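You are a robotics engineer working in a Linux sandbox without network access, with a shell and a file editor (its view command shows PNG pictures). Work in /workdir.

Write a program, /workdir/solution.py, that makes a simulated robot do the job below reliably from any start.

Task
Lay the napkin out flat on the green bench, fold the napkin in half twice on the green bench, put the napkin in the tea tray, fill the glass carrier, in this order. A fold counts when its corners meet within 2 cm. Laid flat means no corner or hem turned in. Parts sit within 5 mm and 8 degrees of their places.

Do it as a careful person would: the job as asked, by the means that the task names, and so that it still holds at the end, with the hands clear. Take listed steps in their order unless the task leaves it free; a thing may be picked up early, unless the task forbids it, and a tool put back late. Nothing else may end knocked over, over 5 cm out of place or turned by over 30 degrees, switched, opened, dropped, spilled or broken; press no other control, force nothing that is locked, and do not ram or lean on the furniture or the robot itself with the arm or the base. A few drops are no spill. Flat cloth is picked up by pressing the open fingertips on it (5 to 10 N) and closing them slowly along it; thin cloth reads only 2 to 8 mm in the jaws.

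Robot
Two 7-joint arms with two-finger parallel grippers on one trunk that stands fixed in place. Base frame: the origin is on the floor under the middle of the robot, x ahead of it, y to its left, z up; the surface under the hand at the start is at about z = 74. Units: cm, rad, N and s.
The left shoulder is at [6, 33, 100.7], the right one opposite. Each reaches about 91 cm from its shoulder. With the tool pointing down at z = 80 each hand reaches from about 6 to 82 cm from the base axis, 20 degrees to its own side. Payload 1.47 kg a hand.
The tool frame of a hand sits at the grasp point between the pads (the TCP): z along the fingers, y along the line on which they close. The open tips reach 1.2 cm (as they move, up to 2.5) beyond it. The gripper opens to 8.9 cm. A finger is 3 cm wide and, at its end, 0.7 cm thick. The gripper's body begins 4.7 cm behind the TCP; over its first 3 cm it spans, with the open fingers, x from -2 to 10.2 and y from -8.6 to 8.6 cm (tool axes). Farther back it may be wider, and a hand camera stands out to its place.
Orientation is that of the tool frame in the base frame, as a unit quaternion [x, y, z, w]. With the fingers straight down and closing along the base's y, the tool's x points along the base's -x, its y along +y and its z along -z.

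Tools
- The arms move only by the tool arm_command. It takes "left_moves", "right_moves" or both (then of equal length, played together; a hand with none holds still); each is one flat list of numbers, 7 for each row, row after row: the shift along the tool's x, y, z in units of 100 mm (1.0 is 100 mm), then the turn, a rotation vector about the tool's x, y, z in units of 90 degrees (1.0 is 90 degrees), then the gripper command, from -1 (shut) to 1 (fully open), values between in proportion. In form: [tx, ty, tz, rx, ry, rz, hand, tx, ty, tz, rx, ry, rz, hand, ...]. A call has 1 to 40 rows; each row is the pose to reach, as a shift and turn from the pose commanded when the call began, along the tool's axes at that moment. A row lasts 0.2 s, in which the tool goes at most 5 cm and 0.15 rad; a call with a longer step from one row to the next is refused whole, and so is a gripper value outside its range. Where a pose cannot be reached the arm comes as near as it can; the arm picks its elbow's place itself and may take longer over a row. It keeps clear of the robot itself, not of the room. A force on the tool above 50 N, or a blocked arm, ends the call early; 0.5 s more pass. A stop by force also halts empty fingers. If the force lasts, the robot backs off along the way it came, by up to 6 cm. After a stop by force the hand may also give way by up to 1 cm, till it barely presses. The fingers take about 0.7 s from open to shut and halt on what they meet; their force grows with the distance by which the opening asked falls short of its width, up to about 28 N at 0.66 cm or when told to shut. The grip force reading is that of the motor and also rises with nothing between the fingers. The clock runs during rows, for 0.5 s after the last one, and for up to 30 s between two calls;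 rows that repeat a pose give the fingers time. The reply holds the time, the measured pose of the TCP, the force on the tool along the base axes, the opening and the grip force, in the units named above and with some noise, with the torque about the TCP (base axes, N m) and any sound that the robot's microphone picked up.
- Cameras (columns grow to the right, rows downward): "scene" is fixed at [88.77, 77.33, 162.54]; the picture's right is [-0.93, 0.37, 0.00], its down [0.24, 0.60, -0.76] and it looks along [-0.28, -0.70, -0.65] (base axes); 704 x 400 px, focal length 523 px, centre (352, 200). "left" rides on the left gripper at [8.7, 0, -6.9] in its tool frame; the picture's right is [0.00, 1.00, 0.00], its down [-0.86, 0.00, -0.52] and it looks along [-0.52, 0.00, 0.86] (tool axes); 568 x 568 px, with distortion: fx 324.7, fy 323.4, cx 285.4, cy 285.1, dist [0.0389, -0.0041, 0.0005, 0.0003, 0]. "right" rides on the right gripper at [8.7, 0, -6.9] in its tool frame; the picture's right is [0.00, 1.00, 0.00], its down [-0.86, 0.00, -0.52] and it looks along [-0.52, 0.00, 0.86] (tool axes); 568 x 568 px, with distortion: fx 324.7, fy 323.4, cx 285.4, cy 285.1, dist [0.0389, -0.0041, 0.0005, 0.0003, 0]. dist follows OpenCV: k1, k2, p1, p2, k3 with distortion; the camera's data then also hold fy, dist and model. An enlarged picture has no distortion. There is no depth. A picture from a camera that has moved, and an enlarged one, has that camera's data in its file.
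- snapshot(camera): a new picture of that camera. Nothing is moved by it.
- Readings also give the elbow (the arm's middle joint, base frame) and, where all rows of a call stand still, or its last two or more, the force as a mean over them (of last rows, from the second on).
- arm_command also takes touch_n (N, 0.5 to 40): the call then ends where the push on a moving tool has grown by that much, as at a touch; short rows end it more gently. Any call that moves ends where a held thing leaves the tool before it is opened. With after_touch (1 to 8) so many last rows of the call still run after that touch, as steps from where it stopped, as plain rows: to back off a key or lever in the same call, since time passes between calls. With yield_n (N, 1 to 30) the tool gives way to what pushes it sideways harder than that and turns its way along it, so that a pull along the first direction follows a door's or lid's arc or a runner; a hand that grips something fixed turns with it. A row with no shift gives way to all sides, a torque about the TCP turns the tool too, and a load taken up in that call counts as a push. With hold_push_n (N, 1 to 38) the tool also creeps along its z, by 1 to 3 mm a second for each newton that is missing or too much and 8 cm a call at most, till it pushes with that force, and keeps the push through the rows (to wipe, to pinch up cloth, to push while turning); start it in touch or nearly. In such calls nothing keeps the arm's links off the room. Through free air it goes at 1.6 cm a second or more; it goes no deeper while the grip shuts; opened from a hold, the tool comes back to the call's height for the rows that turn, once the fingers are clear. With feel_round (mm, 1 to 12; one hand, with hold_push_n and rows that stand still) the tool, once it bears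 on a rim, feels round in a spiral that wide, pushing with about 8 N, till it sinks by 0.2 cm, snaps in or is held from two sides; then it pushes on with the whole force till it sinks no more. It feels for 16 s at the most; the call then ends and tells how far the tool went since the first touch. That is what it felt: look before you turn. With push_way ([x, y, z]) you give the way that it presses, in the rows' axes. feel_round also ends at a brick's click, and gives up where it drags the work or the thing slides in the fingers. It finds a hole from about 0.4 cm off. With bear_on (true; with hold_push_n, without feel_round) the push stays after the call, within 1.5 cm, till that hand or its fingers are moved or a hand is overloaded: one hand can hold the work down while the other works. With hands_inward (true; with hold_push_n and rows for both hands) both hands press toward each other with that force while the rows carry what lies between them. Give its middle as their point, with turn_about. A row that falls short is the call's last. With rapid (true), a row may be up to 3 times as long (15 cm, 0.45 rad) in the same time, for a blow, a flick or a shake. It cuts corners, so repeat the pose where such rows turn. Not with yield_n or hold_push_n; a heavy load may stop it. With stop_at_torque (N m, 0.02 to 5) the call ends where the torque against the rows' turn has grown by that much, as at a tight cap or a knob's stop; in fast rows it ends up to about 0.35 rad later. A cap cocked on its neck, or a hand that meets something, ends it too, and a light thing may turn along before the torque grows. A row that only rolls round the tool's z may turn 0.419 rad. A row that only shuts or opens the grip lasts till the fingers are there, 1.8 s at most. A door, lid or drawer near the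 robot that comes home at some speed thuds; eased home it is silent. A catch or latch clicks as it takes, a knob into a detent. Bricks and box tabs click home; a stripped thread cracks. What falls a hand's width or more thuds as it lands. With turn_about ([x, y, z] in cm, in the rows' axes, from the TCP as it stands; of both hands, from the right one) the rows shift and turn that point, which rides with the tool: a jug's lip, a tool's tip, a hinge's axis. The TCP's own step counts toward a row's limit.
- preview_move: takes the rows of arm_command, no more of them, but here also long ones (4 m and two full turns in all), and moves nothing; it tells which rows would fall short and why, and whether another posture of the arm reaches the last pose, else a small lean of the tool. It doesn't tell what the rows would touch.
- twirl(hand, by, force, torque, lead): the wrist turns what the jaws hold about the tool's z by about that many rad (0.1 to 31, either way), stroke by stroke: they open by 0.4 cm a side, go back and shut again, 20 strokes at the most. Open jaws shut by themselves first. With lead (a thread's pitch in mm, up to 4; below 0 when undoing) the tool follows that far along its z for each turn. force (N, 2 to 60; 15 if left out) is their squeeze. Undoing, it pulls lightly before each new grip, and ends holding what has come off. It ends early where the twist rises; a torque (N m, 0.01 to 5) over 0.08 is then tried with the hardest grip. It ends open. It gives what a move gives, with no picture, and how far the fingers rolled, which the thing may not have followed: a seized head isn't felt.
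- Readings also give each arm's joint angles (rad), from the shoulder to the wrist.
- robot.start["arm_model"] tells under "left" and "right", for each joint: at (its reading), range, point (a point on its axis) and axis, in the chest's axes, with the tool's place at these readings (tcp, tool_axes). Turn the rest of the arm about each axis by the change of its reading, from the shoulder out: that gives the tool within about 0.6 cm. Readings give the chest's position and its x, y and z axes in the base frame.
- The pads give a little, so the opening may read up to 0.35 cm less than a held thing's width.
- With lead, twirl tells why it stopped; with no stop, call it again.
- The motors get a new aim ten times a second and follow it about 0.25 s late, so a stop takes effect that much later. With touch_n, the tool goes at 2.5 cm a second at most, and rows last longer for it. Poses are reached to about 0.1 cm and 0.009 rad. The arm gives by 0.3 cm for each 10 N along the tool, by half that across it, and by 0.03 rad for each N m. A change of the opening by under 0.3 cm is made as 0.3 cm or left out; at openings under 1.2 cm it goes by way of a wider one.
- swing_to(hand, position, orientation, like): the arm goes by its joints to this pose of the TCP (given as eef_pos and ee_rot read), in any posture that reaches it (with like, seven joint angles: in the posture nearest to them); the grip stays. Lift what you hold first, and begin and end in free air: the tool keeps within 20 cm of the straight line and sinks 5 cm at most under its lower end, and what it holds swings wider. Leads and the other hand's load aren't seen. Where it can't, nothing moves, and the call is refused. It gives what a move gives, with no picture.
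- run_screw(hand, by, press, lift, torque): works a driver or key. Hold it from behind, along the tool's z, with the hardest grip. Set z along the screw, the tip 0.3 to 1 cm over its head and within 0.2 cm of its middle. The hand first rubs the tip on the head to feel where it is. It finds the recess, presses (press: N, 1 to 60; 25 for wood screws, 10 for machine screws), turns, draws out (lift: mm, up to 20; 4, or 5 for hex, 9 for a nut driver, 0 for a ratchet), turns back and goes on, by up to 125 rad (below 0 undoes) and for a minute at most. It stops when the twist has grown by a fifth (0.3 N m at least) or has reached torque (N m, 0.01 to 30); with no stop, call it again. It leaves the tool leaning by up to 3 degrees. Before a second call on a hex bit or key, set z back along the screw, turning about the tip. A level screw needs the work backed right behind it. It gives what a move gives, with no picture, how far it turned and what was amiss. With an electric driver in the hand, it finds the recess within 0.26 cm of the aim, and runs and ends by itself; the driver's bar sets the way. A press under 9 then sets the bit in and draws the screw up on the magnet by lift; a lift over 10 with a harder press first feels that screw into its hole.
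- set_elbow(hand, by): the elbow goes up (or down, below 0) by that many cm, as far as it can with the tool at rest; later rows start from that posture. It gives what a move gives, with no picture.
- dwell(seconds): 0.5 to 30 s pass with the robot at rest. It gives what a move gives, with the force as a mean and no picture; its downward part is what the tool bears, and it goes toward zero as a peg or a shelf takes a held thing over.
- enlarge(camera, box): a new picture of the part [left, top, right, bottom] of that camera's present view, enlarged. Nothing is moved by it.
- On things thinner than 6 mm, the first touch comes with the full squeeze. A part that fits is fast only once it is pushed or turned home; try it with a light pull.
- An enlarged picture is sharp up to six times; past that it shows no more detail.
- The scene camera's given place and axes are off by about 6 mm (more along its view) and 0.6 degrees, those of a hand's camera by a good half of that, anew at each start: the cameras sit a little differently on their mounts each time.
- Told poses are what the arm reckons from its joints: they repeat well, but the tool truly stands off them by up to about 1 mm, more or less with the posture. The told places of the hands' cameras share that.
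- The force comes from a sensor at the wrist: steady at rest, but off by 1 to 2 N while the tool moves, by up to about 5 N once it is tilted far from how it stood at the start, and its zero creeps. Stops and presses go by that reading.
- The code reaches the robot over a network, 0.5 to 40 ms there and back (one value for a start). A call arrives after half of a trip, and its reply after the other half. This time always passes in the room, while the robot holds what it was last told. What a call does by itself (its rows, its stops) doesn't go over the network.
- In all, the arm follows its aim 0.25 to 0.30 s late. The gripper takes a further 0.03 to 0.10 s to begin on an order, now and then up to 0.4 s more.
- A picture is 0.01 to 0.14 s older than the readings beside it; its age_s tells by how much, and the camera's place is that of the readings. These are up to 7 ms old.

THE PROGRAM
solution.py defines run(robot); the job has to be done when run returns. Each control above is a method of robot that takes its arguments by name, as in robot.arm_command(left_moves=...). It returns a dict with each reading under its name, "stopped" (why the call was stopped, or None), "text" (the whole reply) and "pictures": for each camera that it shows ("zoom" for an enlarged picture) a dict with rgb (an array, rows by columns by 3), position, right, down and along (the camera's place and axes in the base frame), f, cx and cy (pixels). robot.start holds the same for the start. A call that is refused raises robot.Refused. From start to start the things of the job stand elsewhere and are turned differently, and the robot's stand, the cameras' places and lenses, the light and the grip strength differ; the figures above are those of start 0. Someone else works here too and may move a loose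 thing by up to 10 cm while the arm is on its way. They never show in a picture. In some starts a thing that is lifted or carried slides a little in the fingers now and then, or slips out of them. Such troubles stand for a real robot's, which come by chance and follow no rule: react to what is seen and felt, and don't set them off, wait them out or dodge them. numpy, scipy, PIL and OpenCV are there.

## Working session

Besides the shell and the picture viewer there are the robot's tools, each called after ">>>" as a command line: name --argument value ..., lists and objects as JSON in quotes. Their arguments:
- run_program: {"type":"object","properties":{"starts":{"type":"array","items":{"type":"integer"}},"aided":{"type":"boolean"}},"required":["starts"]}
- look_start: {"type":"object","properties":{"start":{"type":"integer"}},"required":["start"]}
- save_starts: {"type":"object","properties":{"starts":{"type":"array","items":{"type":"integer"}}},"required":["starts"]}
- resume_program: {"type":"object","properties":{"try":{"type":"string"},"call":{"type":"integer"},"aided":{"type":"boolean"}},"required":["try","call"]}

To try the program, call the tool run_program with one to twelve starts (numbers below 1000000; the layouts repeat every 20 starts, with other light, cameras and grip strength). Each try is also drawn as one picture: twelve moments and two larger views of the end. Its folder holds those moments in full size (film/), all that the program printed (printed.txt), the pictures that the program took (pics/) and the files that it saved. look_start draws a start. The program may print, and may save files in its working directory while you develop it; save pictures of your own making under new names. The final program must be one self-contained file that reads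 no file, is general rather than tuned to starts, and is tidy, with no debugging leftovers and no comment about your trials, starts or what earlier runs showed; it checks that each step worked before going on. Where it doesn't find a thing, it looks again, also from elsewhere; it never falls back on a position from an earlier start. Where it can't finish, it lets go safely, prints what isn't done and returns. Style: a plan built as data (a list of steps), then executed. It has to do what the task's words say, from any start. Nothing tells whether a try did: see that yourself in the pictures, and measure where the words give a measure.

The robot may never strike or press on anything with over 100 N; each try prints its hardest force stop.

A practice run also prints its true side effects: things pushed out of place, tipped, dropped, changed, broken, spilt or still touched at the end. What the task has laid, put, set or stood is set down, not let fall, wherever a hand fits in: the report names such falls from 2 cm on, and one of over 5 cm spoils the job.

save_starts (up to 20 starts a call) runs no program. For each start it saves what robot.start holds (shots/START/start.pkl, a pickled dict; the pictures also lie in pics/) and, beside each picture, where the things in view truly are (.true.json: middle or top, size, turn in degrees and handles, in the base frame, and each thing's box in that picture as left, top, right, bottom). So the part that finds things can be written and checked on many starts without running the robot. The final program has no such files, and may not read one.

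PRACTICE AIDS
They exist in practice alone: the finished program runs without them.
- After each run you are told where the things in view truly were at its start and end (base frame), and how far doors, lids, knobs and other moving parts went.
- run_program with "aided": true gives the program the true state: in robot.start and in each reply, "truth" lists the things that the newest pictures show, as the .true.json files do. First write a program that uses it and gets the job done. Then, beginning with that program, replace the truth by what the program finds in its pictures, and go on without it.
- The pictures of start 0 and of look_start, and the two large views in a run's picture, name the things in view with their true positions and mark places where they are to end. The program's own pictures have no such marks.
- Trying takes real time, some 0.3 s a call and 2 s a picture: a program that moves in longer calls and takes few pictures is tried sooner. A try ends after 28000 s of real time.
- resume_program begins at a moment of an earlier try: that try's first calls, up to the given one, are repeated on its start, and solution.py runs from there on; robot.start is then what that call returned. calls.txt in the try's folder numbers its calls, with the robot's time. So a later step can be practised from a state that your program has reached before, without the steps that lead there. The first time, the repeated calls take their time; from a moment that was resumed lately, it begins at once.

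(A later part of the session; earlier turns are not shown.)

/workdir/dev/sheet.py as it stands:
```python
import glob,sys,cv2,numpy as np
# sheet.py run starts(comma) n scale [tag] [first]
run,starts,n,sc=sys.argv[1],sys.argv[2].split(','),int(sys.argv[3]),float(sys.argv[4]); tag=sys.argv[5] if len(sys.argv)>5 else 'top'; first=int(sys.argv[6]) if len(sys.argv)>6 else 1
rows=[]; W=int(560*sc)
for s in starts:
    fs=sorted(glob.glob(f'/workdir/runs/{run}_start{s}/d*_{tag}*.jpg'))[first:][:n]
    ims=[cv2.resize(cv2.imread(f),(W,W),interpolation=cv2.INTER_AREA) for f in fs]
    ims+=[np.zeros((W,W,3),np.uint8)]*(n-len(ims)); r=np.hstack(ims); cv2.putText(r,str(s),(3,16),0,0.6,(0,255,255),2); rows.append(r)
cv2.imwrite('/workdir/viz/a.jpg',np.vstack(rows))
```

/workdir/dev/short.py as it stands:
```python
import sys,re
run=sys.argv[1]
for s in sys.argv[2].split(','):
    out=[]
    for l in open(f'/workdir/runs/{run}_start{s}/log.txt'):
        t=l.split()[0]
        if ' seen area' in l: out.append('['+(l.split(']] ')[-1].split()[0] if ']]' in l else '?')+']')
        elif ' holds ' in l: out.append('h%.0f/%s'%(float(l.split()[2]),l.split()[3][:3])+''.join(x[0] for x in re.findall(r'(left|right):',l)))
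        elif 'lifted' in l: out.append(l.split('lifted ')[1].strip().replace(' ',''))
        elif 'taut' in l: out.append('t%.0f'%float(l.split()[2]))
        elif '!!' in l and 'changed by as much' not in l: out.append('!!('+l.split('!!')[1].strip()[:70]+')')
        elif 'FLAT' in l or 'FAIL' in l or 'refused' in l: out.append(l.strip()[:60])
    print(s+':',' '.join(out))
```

View /workdir/viz/b.jpg

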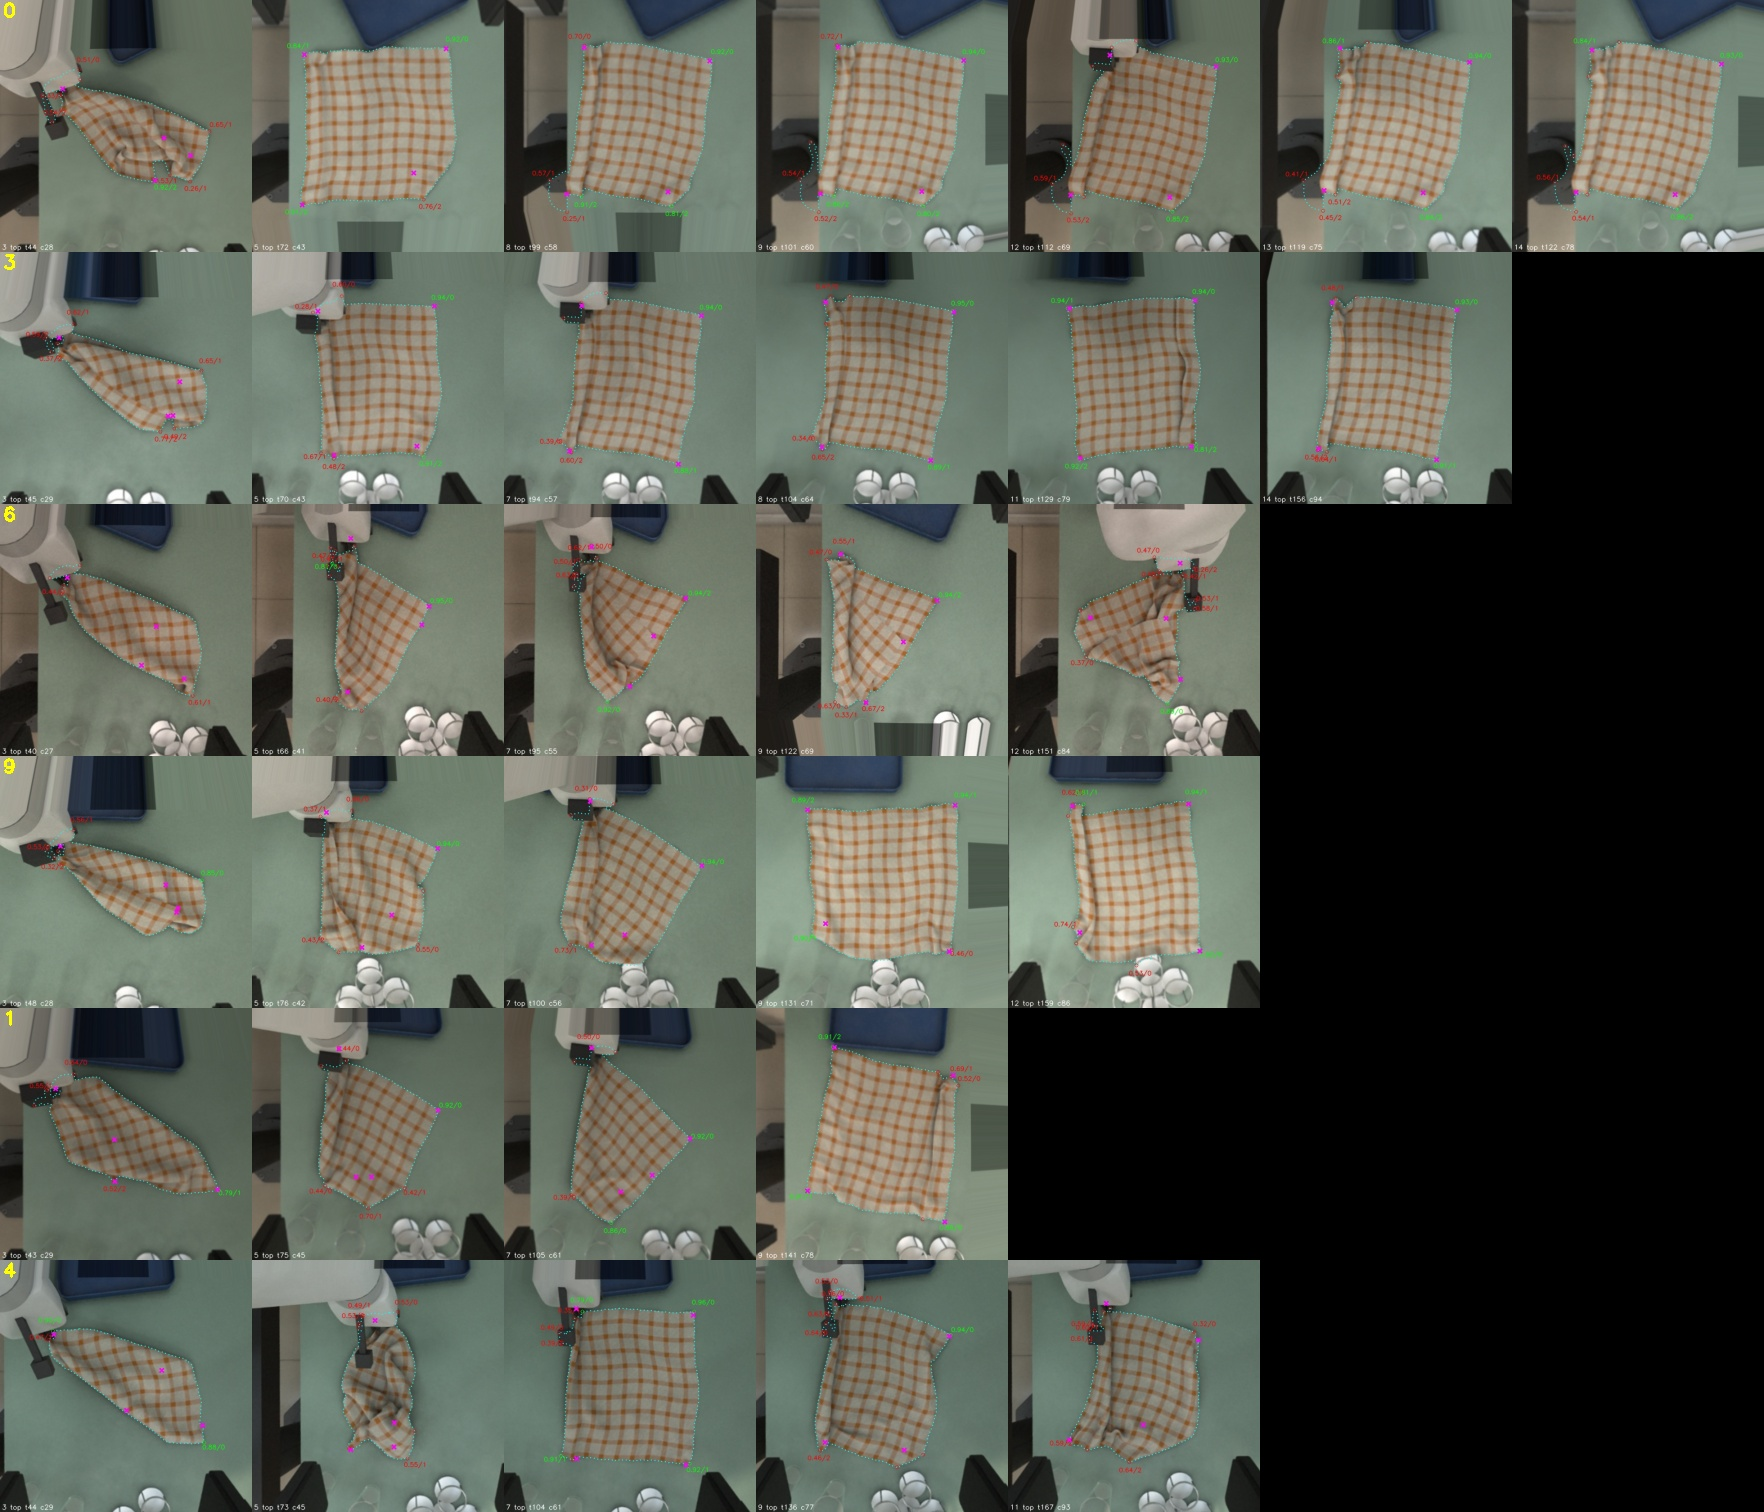

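View /workdir/viz/a.jpg

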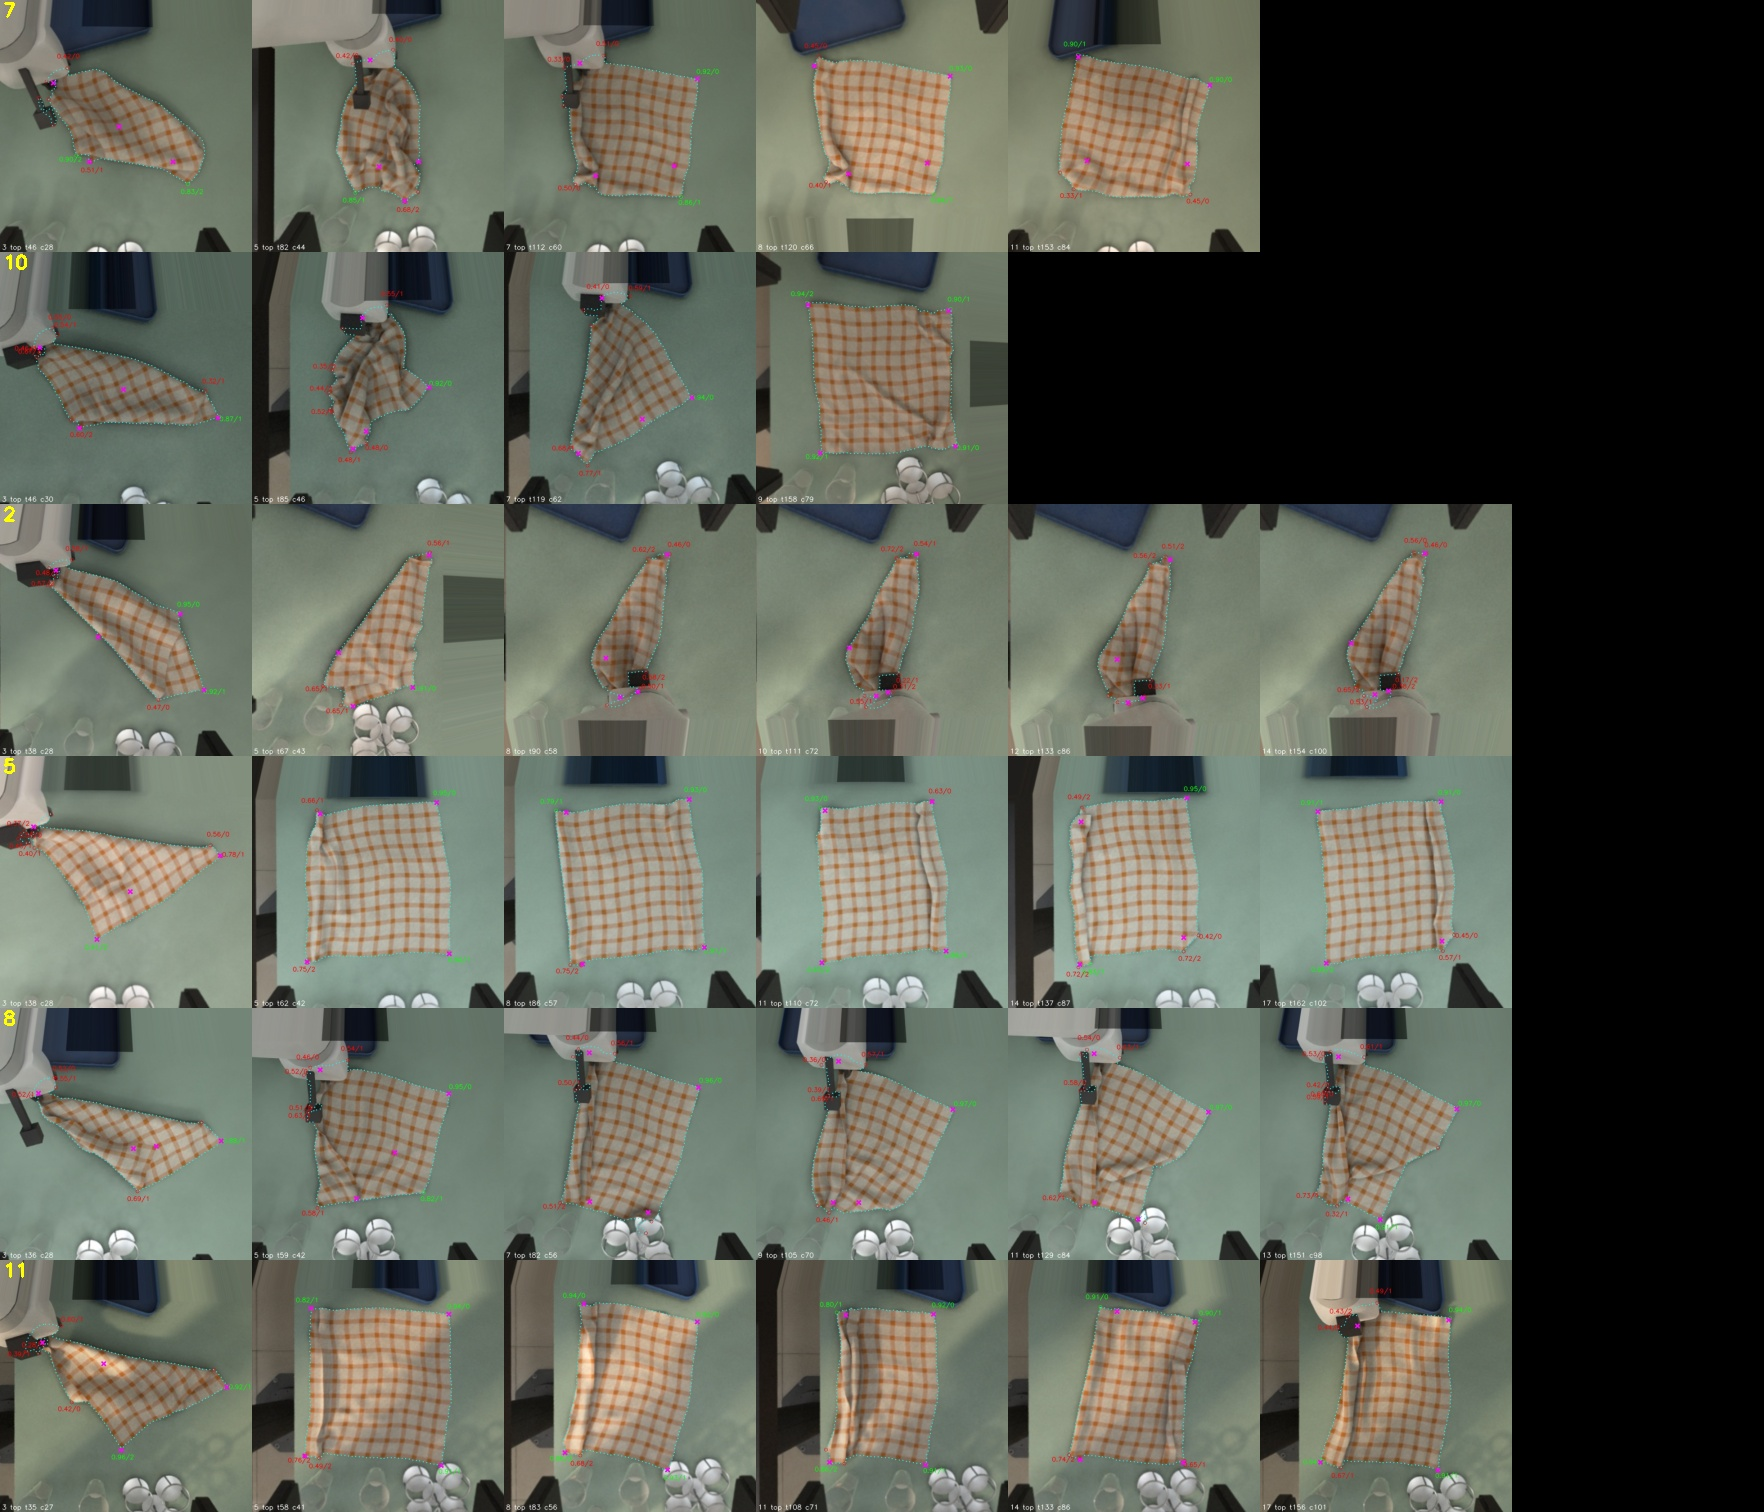

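```bash
cd /workdir && for s in 0 5 11 2 8; do echo == $s; grep -v "aim\|four" runs/020_start$s/log.txt | sed -n 3,15p | cut -c1-260; done; python3 - <<'E'
import cv2,numpy as np
fs=['020_start0/d05_top','020_start5/d05_top','020_start11/d05_top','020_start5/d08_top','020_start5/d11_top','020_start3/d11_top']
ims=[cv2.imread(f'/workdir/runs/{f}.jpg') for f in fs]
cv2.imwrite('/workdir/viz/a.jpg',np.vstack([np.hstack(ims[:3]),np.hstack(ims[3:])]))
E
```

```text
== 0
15 stock {left: [0.21, -0.16, 0.11, 0.4, -0.38, -0.03], right: [-0.12, 0.3, 0.21, 0.25, 0.04, 0.08]} rms 0.02 [53.22 -53.66 -26.95] [59.86 10.32 -3.04] [[46.45, 1.3], [38.13, 14.83], [46.35, 10.04]] 29.22
20 stock {left: [0.24, -0.14, 0., 0.37, -0.22, -0.48], right: [-0.19, 0.3, 0.19, 0.24, 0.08, 0.11]} rms 0.03 [53.13 -53.65 -26.92] [59.87 10.23 -3.51] [[46.34, 1.32], [38.1, 14.97], [46.3, 10.11], [37.13, 4.17]] 29.10
25 seen area 207 whole True call 18 truth [[53.4, -18.5, 74.1], [42.5, -25.2, 74.6], [46.4, -17.5, 75.2], [53.2, -22.6, 78.9]] 0.17 81.2
25 holds 30.70 None {right: ([42.5, -25.62], 0.91, 1, [245., -0., -0.], 155)}
32 lifted [0.2]
42 kite call 26 truth [[55.5, -11.3, 75.0], [35.0, -31.6, 77.6], [57.5, -20.8, 74.5], [63.4, -16.9, 74.4]] 0.38 79.6
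44 seen area 467 whole False call 28 truth [[55.5, -11.3, 75.0], [35.0, -31.7, 77.6], [57.5, -20.8, 74.5], [63.4, -16.9, 74.4]] 0.38 79.6
44 holds 6.79 180.0 {left: ([55.7, -10.98], 0.92, 2, [98., -0., 0.], 8), right: ([30.58, -30.99], 0.91, 1, [254., 0., -0.], 164)}
51 lifted [0.2]
57 !! stopped in row 5 (left hand): the force on the tool changed by as much as was asked; the c [46.83 -1.51 112.7 179.89 3.78 -4.24 0.] [50.84 -41.92 112.49 271.94 -0.09 0.24 0.]
57 taut 28.47 [[-0.1, -0.9, 0.1], [0.3, 1.1, -0.3]] [0.2, 0.2]
57 hung call 35 truth [[46.1, -7.3, 108.7], [49.7, -37.1, 109.4], [52.7, -35.6, 80.7], [45.3, -6.7, 82.1]] 0.11 111.5
63 laid [[40.6, -36.3], [36.8, -8.3]] call 36 truth [[35.9, -7.0, 74.4], [39.5, -37.4, 74.1], [66.3, -36.8, 74.3], [57.3, -10.0, 74.1]] 0.8 76.7
== 5
15 stock {left: [-0.4, -0.2, -0., 0.36, -0.44, 0.16], right: [0.05, 0.32, -0.31, -0.12, 0.15, -0.07]} rms 0.02 [47.19 -49.95 0.52] [54.39 12.63 -2.86] [[34.77, 9.87], [42.73, 9.97], [34.72, 17.79], [42.18, 19.04]] 24.74
22 seen area 201 whole True call 17 truth [[48.4, -13.5, 74.1], [37.5, -20.2, 74.6], [41.4, -12.5, 75.2], [48.2, -17.6, 78.9]] 0.17 81.2
22 holds 30.39 None {right: ([37.37, -20.3], 0.93, 1, [65., 0., 0.], 155)}
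28 lifted [0.23]
35 kite call 25 truth [[49.2, -4.3, 74.1], [35.2, -29.3, 76.9], [56.6, -14.9, 74.1], [76.6, -22.9, 74.1]] 0.46 79.4
38 seen area 535 whole False call 28 truth [[49.2, -4.3, 74.1], [35.1, -29.3, 76.9], [56.6, -14.9, 74.1], [76.6, -22.9, 74.1]] 0.46 79.4
38 holds 5.17 180.0 {left: ([49.27, -4.17], 0.91, 2, [58., 0., 0.], 148), right: ([30.61, -27.38], 0.93, 1, [75., 0., -0.], 165)}
45 lifted [0.23]
50 !! stopped in row 5 (right hand): the force on the tool changed by as much as was asked; the [48.61 4.4 110.81 78.72 -0.06 0.25 0.] [48.93 -37.62 110.81 92.92 -0.16 -0. 0.]
50 taut 30.69 [[-0.4, -0.4, -0.2], [-0.1, 0.4, -0.3]] [0.23, 0.23]
50 hung call 35 truth [[48.7, -0.7, 106.9], [48.4, -34.0, 107.0], [51.5, -32.5, 79.0], [48.9, -1.0, 78.5]] 0.08 109.6
54 laid [[40.5, -31.5], [40.1, -1.9]] call 36 truth [[39.0, -1.2, 74.1], [39.3, -33.5, 74.3], [64.8, -34.5, 74.1], [64.9, -0.8, 74.2]] 0.81 76.7
57 ironed [(76.35, [0.4, -0.4, 3.5]), (76.33, [0.8, -0.1, 3.6])]
== 11
15 stock {left: [-0.02, -0.07, -0.12, -0.32, -0.13, 0.23], right: [0.2, -0.01, -0.14, 0.03, -0.01, 0.25]} rms 0.02 [52.75 -48.99 17.5] [61.03 7.82 -4.08] [[36.53, 4.3], [39.31, 13.3], [48.99, 11.97], [48.05, 4.01]] 29.98
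19 seen area 198 whole True call 16 truth [[53.4, -18.5, 74.1], [42.5, -25.2, 74.6], [46.4, -17.5, 75.2], [53.2, -22.6, 78.9]] 0.17 81.2
19 holds 30.43 None {right: ([42.55, -25.3], 0.93, 1, [65., 0., 0.], 155)}
26 lifted [0.29]
32 kite call 24 truth [[53.7, -4.9, 74.1], [36.2, -28.9, 76.7], [49.8, -24.1, 74.1], [77.2, -18.9, 74.5]] 0.43 79.2
35 seen area 505 whole False call 27 truth [[53.7, -4.9, 74.1], [36.2, -28.8, 76.8], [49.8, -24.1, 74.1], [77.2, -18.9, 74.5]] 0.43 79.2
35 holds 4.22 180.0 {left: ([53.77, -5.12], 0.96, 2, [48., 0., 0.], 138), right: ([31.6, -27.76], 0.93, 1, [73., 0., 0.], 163)}
42 lifted [0.16]
47 !! stopped in row 4 (right hand): the force on the tool changed by as much as was asked; the [49.64 4.59 110.76 82.3 -0.16 0.01 0.] [49.91 -38.75 110.68 90.65 -0.16 0.16 0.]
47 taut 30.29 [[-0.3, 0.2, 0.], [0., 0., -0.4]] [0.16, 0.16]
47 hung call 34 truth [[48.9, -0.7, 105.2], [49.8, -33.5, 104.7], [51.7, -32.6, 79.5], [49.6, 0.4, 79.2]] 0.12 108.6
51 laid [[41.7, -31.9], [41.3, -2.4]] call 35 truth [[38.9, -0.6, 74.6], [39.0, -33.6, 74.2], [65.9, -33.1, 74.1], [66.0, 0.6, 74.1]] 0.86 76.4
54 ironed [(76.42, [1., 0., 4.4]), (76.37, [0.9, -0.4, 3.6])]
== 2
15 stock {left: [-0.2, 0.29, -0.02, -0.34, -0.18, -0.2], right: [0.1, 0.19, -0.43, -0.03, -0.17, -0.5]} rms 0.02 [45.52 -46.57 22.55] [56.74 14.52 4.78] [[43.36, 7.16], [33.94, 17.1], [43.73, 18.67], [32.22, 6.22]] 22.88
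22 seen area 202 whole True call 17 truth [[48.4, -13.5, 74.1], [37.5, -20.2, 74.6], [41.4, -12.5, 75.2], [48.2, -17.6, 78.9]] 0.17 81.2
22 holds 30.39 None {right: ([37.39, -20.54], 0.94, 1, [64., 0., 0.], 154)}
28 lifted [0.2]
35 kite call 25 truth [[46.5, -13.0, 74.1], [37.0, -27.8, 76.8], [64.7, -18.1, 74.1], [70.0, -1.2, 74.1]] 0.41 79.4
38 seen area 464 whole False call 28 truth [[46.5, -13.0, 74.1], [37.1, -27.8, 76.9], [64.7, -18.1, 74.1], [70.0, -1.2, 74.1]] 0.41 79.5
38 holds 8.09 8.0 {left: ([64.33, -18.4], 0.95, 0, [173., 21., -2.], 263), right: ([32.2, -26.63], 0.94, 1, [82., 0., 0.], 172)}
45 lifted [0.36]
50 !! stopped in row 2 (left hand): the force on the tool changed by as much as was asked; the c [43.23 12.37 112.44 252.02 0.19 0.13 0.] [53.52 -32.49 112.32 187.91 -0.33 -0.25 0.]
50 taut 28.59 [[0.6, -1.2, 0.], [-0.3, 1.2, -0.3]] [0.36, 0.2]
50 hung call 35 truth [[40.9, -8.1, 102.6], [54.7, -24.2, 108.5], [46.1, 4.5, 107.7], [41.9, 5.2, 96.0]] 0.21 112.4
55 laid [[62.7, -23.5], [54.7, 3.3]] call 36 truth [[45.5, -4.0, 74.1], [65.2, -24.4, 74.1], [57.1, 3.7, 74.9], [48.6, 7.0, 74.2]] 0.32 77.7
59 ironed [(76.38, [-0.6, 0.6, 3.8]), (76.42, [-0.8, -0.1, 3.7])]
== 8
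14 stock {left: [0.05, -0.34, -0.09, 0.1, -0.66, 0.09], right: [0.12, 0.26, 0.39, 0.21, -0.04, -0.33]} rms 0.04 [40.55 -49.59 1.69] [51.6 6.31 -18.02] [[26.77, 14.06], [36.35, 1.59], [38.04, 12.98], [26.87, 2.38]] 19.54
18 seen area 201 whole True call 16 truth [[43.4, -18.6, 74.1], [32.5, -25.2, 74.6], [36.4, -17.6, 75.2], [43.2, -22.6, 78.9]] 0.17 81.2
18 holds 30.69 None {right: ([32.17, -25.5], 0.91, 1, [244., -0., -0.], 154)}
26 lifted [0.24]
32 kite call 25 truth [[61.5, -19.8, 74.4], [35.3, -31.6, 76.9], [56.4, -19.3, 74.1], [75.9, -21.0, 74.1]] 0.39 79.6
36 seen area 447 whole True call 28 truth [[61.5, -19.8, 74.4], [35.3, -31.6, 76.9], [56.4, -19.3, 74.1], [75.9, -21.0, 74.1]] 0.39 79.6
36 holds 25.69 180.0 {left: ([56.32, -10.86], 0.0, 0, [134., -0., 0.], 44), right: ([30.53, -30.38], 0.91, 1, [254., -0., 0.], 164)}
43 lifted [0.85]
48 !! stopped in row 4 (right hand): the force on the tool changed by as much as was asked; the [48.67 0.75 113.69 185.39 3.99 -4.29 0.] [48.71 -38.99 113.48 272.43 -0.16 -0. 0.]
48 taut 26.78 [[0.1, -0.9, -0.1], [-0.3, 1., 0.]] [0.85, 0.24]
48 hung call 35 truth [[56.2, -7.1, 110.7], [48.2, -34.2, 109.6], [50.4, -24.3, 83.6], [49.8, -4.3, 90.1]] 0.13 113.8
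52 laid [[42.1, -32.8], [42.2, -11.1]] call 36 truth [[48.3, -8.3, 74.6], [40.9, -34.3, 74.1], [69.2, -30.0, 74.1], [59.7, -15.9, 74.1]] 0.6 76.9
55 ironed [(76.69, [0.2, -0.1, 0.6])]
```

View /workdir/viz/a.jpg

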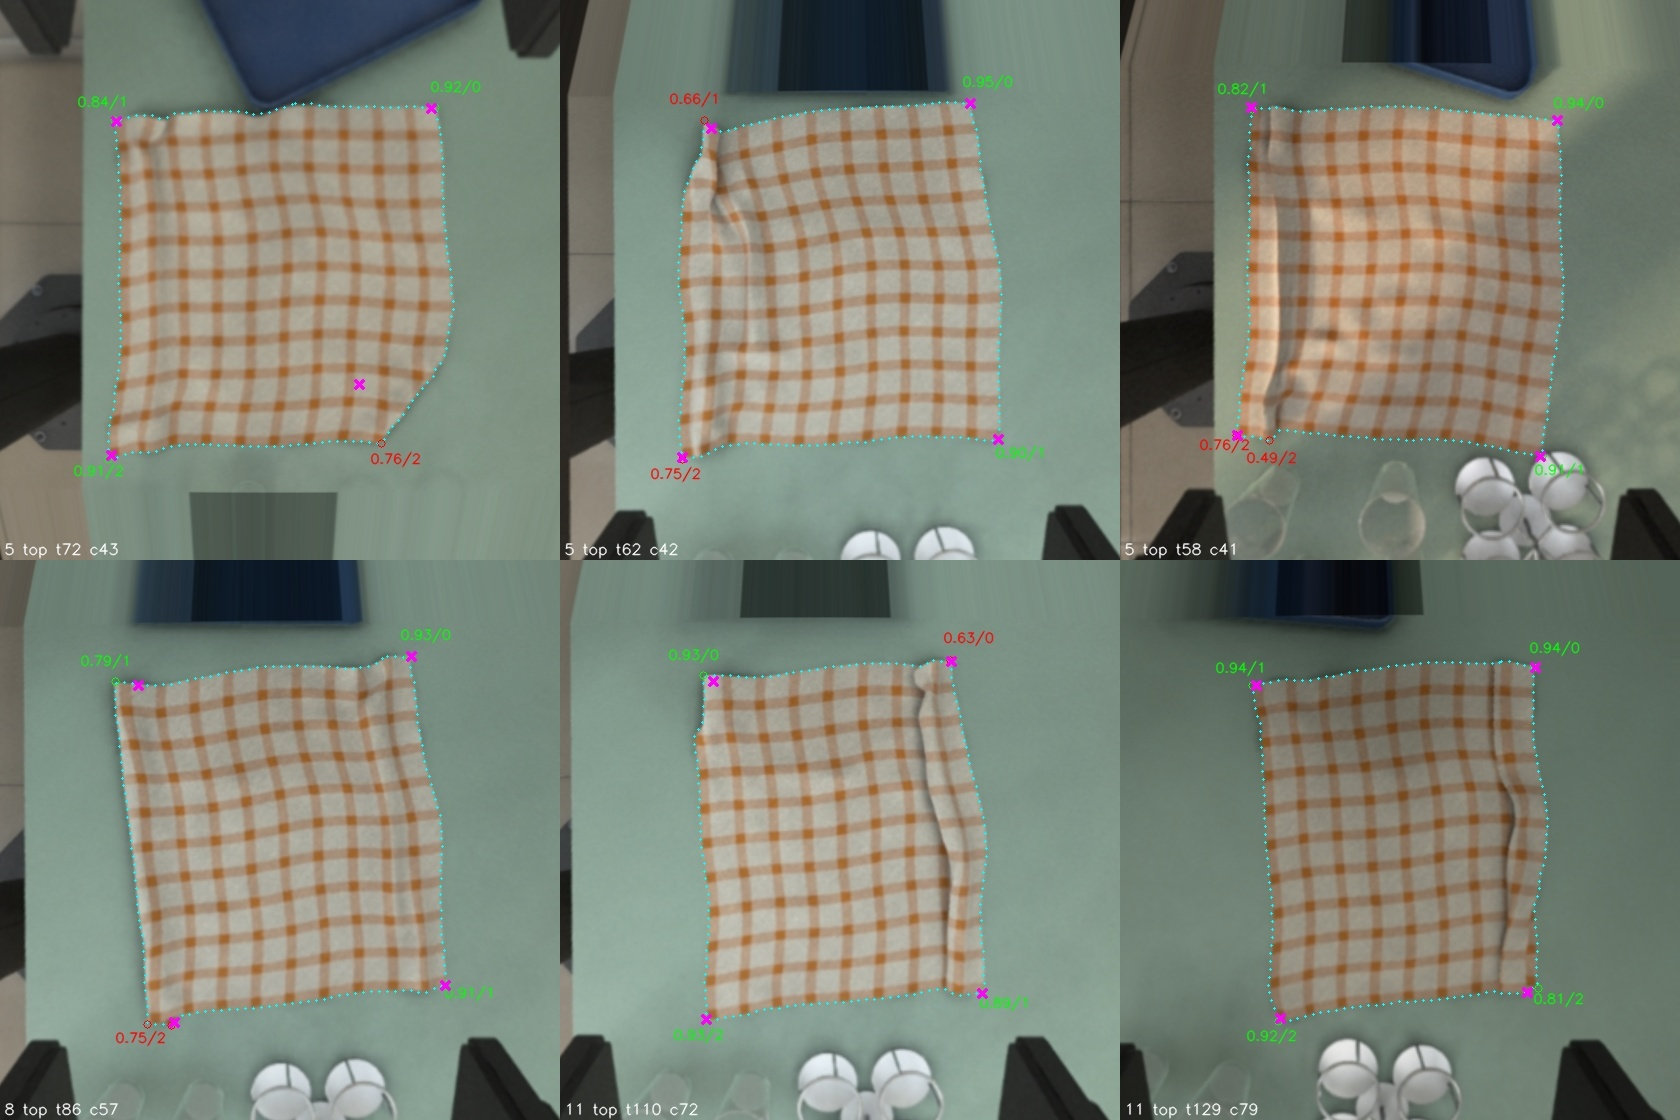

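```bash
cd /workdir && ls parts_v1 && grep -n -i "pinch\|inset" parts_v1/*.py | head -40; cat dev/x2.py dev/x3.py | head -80; python3 dev/short.py 019 0,1,2,3,4,5,6,7,8,9,10,11
```

```text
p1_geometry.py
p2_view.py
p3_cloth.py
p4_things.py
p5_arms.py
p6_bench.py
p7_pinch.py
p8_napkin.py
parts_v1/p3_cloth.py:4:    """A place on the napkin's outline where a hand could pinch it."""
parts_v1/p7_pinch.py:1:# ---------------------------------------------------------------- pinching cloth
parts_v1/p7_pinch.py:18:    """Pinches a pleat at the napkin's edge, and lets it go again."""
parts_v1/p7_pinch.py:24:        """The best ways for a hand to pinch a tip, with the jaws closing about along outward."""
parts_v1/p7_pinch.py:31:            pose = Pose(0, 0, 0, yaw, *(lean * unit(yaw)), EXP["pinch"]).over(0)
parts_v1/p7_pinch.py:32:            pose = pose.tip_at(tip.xy + aside - (EXP["inner"] - EXP["pinch"] / 2) * unit(way))
parts_v1/p7_pinch.py:71:        """Pinch the cloth and lift it a little. Returns whether every hand holds it."""
parts_v1/p8_napkin.py:8:        self.missed = []            # where a pinch came up empty
import os
EXP={}
def PRESS(p): return 0
def swivel(arms,h):
    p=arms.pose(h); W=wrist_of(h,p); S=SHOULDER[h]; E=np.array(arms.reading[h+'_elbow'])
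    way=(W-S)/norm(W-S); up=np.array([0,0,1.])-way[2]*way; up/=norm(up); side=np.cross(up,way)
    return np.degrees(np.arctan2((E-S)@side,(E-S)@up))
def show(arms,tag,hs=HANDS):
    r=arms.reading; DBG['t']=r['time_s']
    trace(tag,*[f"{h[0]} {arms.pose(h).numbers[:6].round().astype(int)} J{np.degrees(r[h+'_joint angles']).round().astype(int)} sw{swivel(arms,h):.0f}" for h in hs],'SHORT' if 'out of reach' in r['text'] else '')
def swing(arms,h,pose,like):
    try:
        arms.reading=arms.robot.swing_to(hand=h,position=[float(v) for v in pose.place],orientation=[float(v) for v in Rotation.from_matrix(pose.axes).as_quat()],like=[float(v) for v in np.radians(like)])
        show(arms,'swing',[h]); 
    except arms.robot.Refused as e: trace('refused',e)
def run(robot):
    v=int(os.getcwd().split('start')[-1]); robot=Spy(robot); arms=Arms(robot)
    show(arms,'start')
    L=lambda x,y,z,yaw,lx=0,ly=0:Pose(x,y,z,yaw,lx,ly)
    a={'left':L(45,10,100,90),'right':L(45,-30,100,90)}
    if v==1:
        swing(arms,'left',a['left'],[30,0,0,120,0,70,-60]); trace(arms.reading['text'][:300]); swing(arms,'right',a['right'],[0,0,0,120,0,70,90])
    if v==2:
        swing(arms,'left',a['left'],[-60,30,90,120,-30,70,-60]); swing(arms,'right',a['right'],[-90,30,90,120,-30,70,90])
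    if v==3:
        swing(arms,'left',a['left'],[120,30,-90,120,30,70,-60]); swing(arms,'right',a['right'],[90,30,-90,120,30,70,90])
    arms.move(a,fast=True); show(arms,'a')
    for k in range(2):
        for stop in ({'left':L(60,-3,92,160),'right':L(34,-28,92,200)},{'left':L(50,0,115,90,20,-5),'right':L(50,-30,115,90,10)},{'left':L(72,-3,112,90,46,-16),'right':L(73,-33,112,90,26)},
                 {'left':L(52,-3,104,90,20),'right':L(52,-33,104,90,20)},{'left':L(34,-3,90,90,20),'right':L(34,-33,90,90,20)},{'left':L(34,-3,98,90,20),'right':L(34,-33,98,90,20)},{'left':L(38,20,102,90),'right':L(52,-10,110,90,0,-16)},a):
            arms.move(stop); show(arms,'')
def flap(robot,arms):
    h='right'; C=own(); c=C[3][:2]; out=-45.; u=unit(out); fold=c+2.3*u; yaw=225.
    def show(tag,xy):
        arms.move({h:at(h,xy,7,yaw,5)}); pic(arms,h,xy,tag); trace(tag,own()[3],own()[2],own()[0])
    arms.travel({h:at(h,fold,7,yaw,5)}); show('start',fold)
    # press and drag inward
    p=fold-1.0*u
    arms.move({h:at(h,p,1.2,yaw)},{h:at(h,p,0.1,yaw),'step':.5})
    d=arms.pose(h); arms.move({h:d,'rows':3},{h:d.but(xy=d.xy-3*u),'step':.5},hold_push_n=4); trace('dragged',own()[3],arms.force(h))
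    arms.move({h:arms.pose(h).over(2)}); show('drag in',fold-2*u)
    # lift by the cloth further in
    c=own()[3][:2]; p=c-4.5*u
    arms.move({h:at(h,p,1.2,yaw,4.5)},{h:at(h,p,0.0,yaw,4.5),'step':.5})
    d=arms.pose(h); arms.move({h:d,'rows':3},{h:d.but(grip=0),'rows':6},hold_push_n=7); trace('w',arms.width(h))
    arms.move({h:at(h,p+3*u,5,yaw)},step=1.5); trace('lifted',own()[3],arms.pose(h).place); pic(arms,h,p+4*u,'lifted')
    robot.dwell(seconds=4); trace('4s',own()[3])
    arms.move({h:at(h,p+7*u,3,yaw)},{h:at(h,p+3*u,0.3,yaw)},step=1.0); trace('down',own()[3])
    arms.move({h:at(h,p+3*u,0.3,yaw,3.0),'rows':3}); show('relaid',p+8*u)
def wipe(robot,arms):
    C=own(); mid=C.mean(0)[:2]
    for k,h,height,push in ((3,'right',0.3,0),(2,'right',0.1,2),(0,'left',0.2,0),(1,'left',0.1,2)):
        c=own()[k][:2]; out=heading(c-mid); u=unit(out); b=bearing(h,c); yaw=b+(out+90-b-50)%180+50
        other=HANDS[h=='left']
        arms.travel({h:at(h,c,7,yaw,5),other:Pose(38,20 if other=='left' else -55,102,90)}); pic(arms,h,c,'before %d'%k); trace('before',k,own()[k])
        arms.move({h:at(h,c-3.5*u,2.5,yaw)},{h:at(h,c-3.5*u,height,yaw),'step':.8})
        d=arms.pose(h)
        if push: arms.move({h:d,'rows':2},{h:d.but(xy=d.xy+5*u),'step':.8},hold_push_n=push)
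        else: arms.move({h:d.but(xy=d.xy+5.5*u),'step':.8})
        trace('wiped',own()[k],arms.force(h),arms.pose(h).z)
        arms.move({h:arms.pose(h).over(3)},{h:at(h,c,7,yaw,5)}); pic(arms,h,c,'after %d'%k); trace('after',k,own()[k])
    trace_truth('end')
def run(robot):
    v=int(os.getcwd().split('start')[-1]); robot=Spy(robot); arms=Arms(robot)
    robot.snapshot(camera='right'); trace_truth('start')
    (flap if v==0 else wipe)(robot,arms)
    sheet(4)
0: [0.17] h31/Nonr [0.2] [0.41] h23/180lr [0.29] t25 [0.49] [0.49] h6/0.0lr [0.96,0.23] t23 [0.79] h2/0.0lr [0.2,0.2] t25 [0.92] 127 FAIL the napkin did not come to lie flat
1: [0.17] h30/Nonr [0.25] [0.46] h21/186lr [0.21] t27 [0.68] [0.68] h5/6.0lr [0.25,0.84] t31 [0.76] h5/6.0lr [0.25,0.25] t31 [0.7] 128 FAIL the napkin did not come to lie flat
2: [0.17] h30/Nonr [0.2] [0.34] h6/186lr [1.0] t27 [0.72] h21/186lr [0.27,0.36] t21 [0.65] h22/6.0lr [0.77,0.24] t22 [0.69] h5/186lr [0.27,0.2] t26 [0.86] 149 FAIL the napkin did not come to lie flat
3: [0.17] h30/Nonr [0.23] [0.49] h23/180lr [0.27] t24 [0.55] h8/0.0lr [0.2,0.31] t26 [0.77] h3/180lr [0.97,0.23] t33 [0.88] [0.88] 135 FAIL the napkin did not come to lie flat
4: [0.17] h30/Nonr [0.23] [0.44] h23/180lr [0.37] t27 [0.43] [0.43] h18/0.0lr [0.23,0.23] t23 [0.79] h6/0.0lr [0.21,0.23] t23 [0.79] h5/0.0lr [0.21,0.23] t24 [0.82] 149 FAIL the napkin did not come to lie flat
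5: [0.17] h30/Nonr [0.23] [0.39] h22/180lr [0.21] t37 [0.46] h43/Nonr [0.27] [0.35] h26/180lr [0.36] t28 [0.53] h19/0.0lr [0.23,0.32] t27 [0.55] 148 FAIL the napkin did not come to lie flat
6: [0.17] h30/Nonr [0.25] [0.39] h25/180lr [0.29] t26 [0.35] [0.35] h21/0.0lr [1.04,0.25] t30 [0.51] [0.51] h22/180lr [0.14,0.25] t27 [0.84] 132 FAIL the napkin did not come to lie flat
7: [0.17] h31/Nonr [0.2] [0.33] h25/180lr [0.27] t35 [0.42] [0.42] h22/0.0lr [0.27,1.05] t23 [0.39] h26/180lr [0.31,0.31] t28 [0.42] [0.42] 136 FAIL the napkin did not come to lie flat
8: [0.17] h31/Nonr [0.24] [0.37] h23/180lr [0.27] t27 [0.44] h20/0.0lr [0.2,0.24] t23 [0.65] h19/0.0lr [0.2,0.24] t25 [0.64] 129 FAIL the napkin did not come to lie flat
9: [0.17] h30/Nonr [0.24] [0.45] h23/180lr [0.24] t26 [0.52] h7/0.0lr [0.24,0.24] t26 [0.81] h3/180lr [0.2,0.2] t30 [0.95] 127 FAIL the napkin did not come to lie flat
10: [0.17] h30/Nonr [0.25] [0.42] h23/182lr [0.28] t32 [0.47] h5/2.0lr [0.2,0.25] t24 [0.83] h2/2.0lr [0.25,0.25] t24 [0.46] 133 FAIL the napkin did not come to lie flat
11: [0.17] h30/Nonr [0.26] [0.37] h21/180lr [0.96] t37 [0.6] h8/0.0lr [0.26,0.26] t23 [0.68] h9/0.0lr [0.26,0.35] t23 [0.76] 127 FAIL the napkin did not come to lie flat
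```

```bash
cd /workdir && python3 dev/sheet.py 019 0,2,3,5,8,9 6 0.5 top 2
```

```text
(no output)
```

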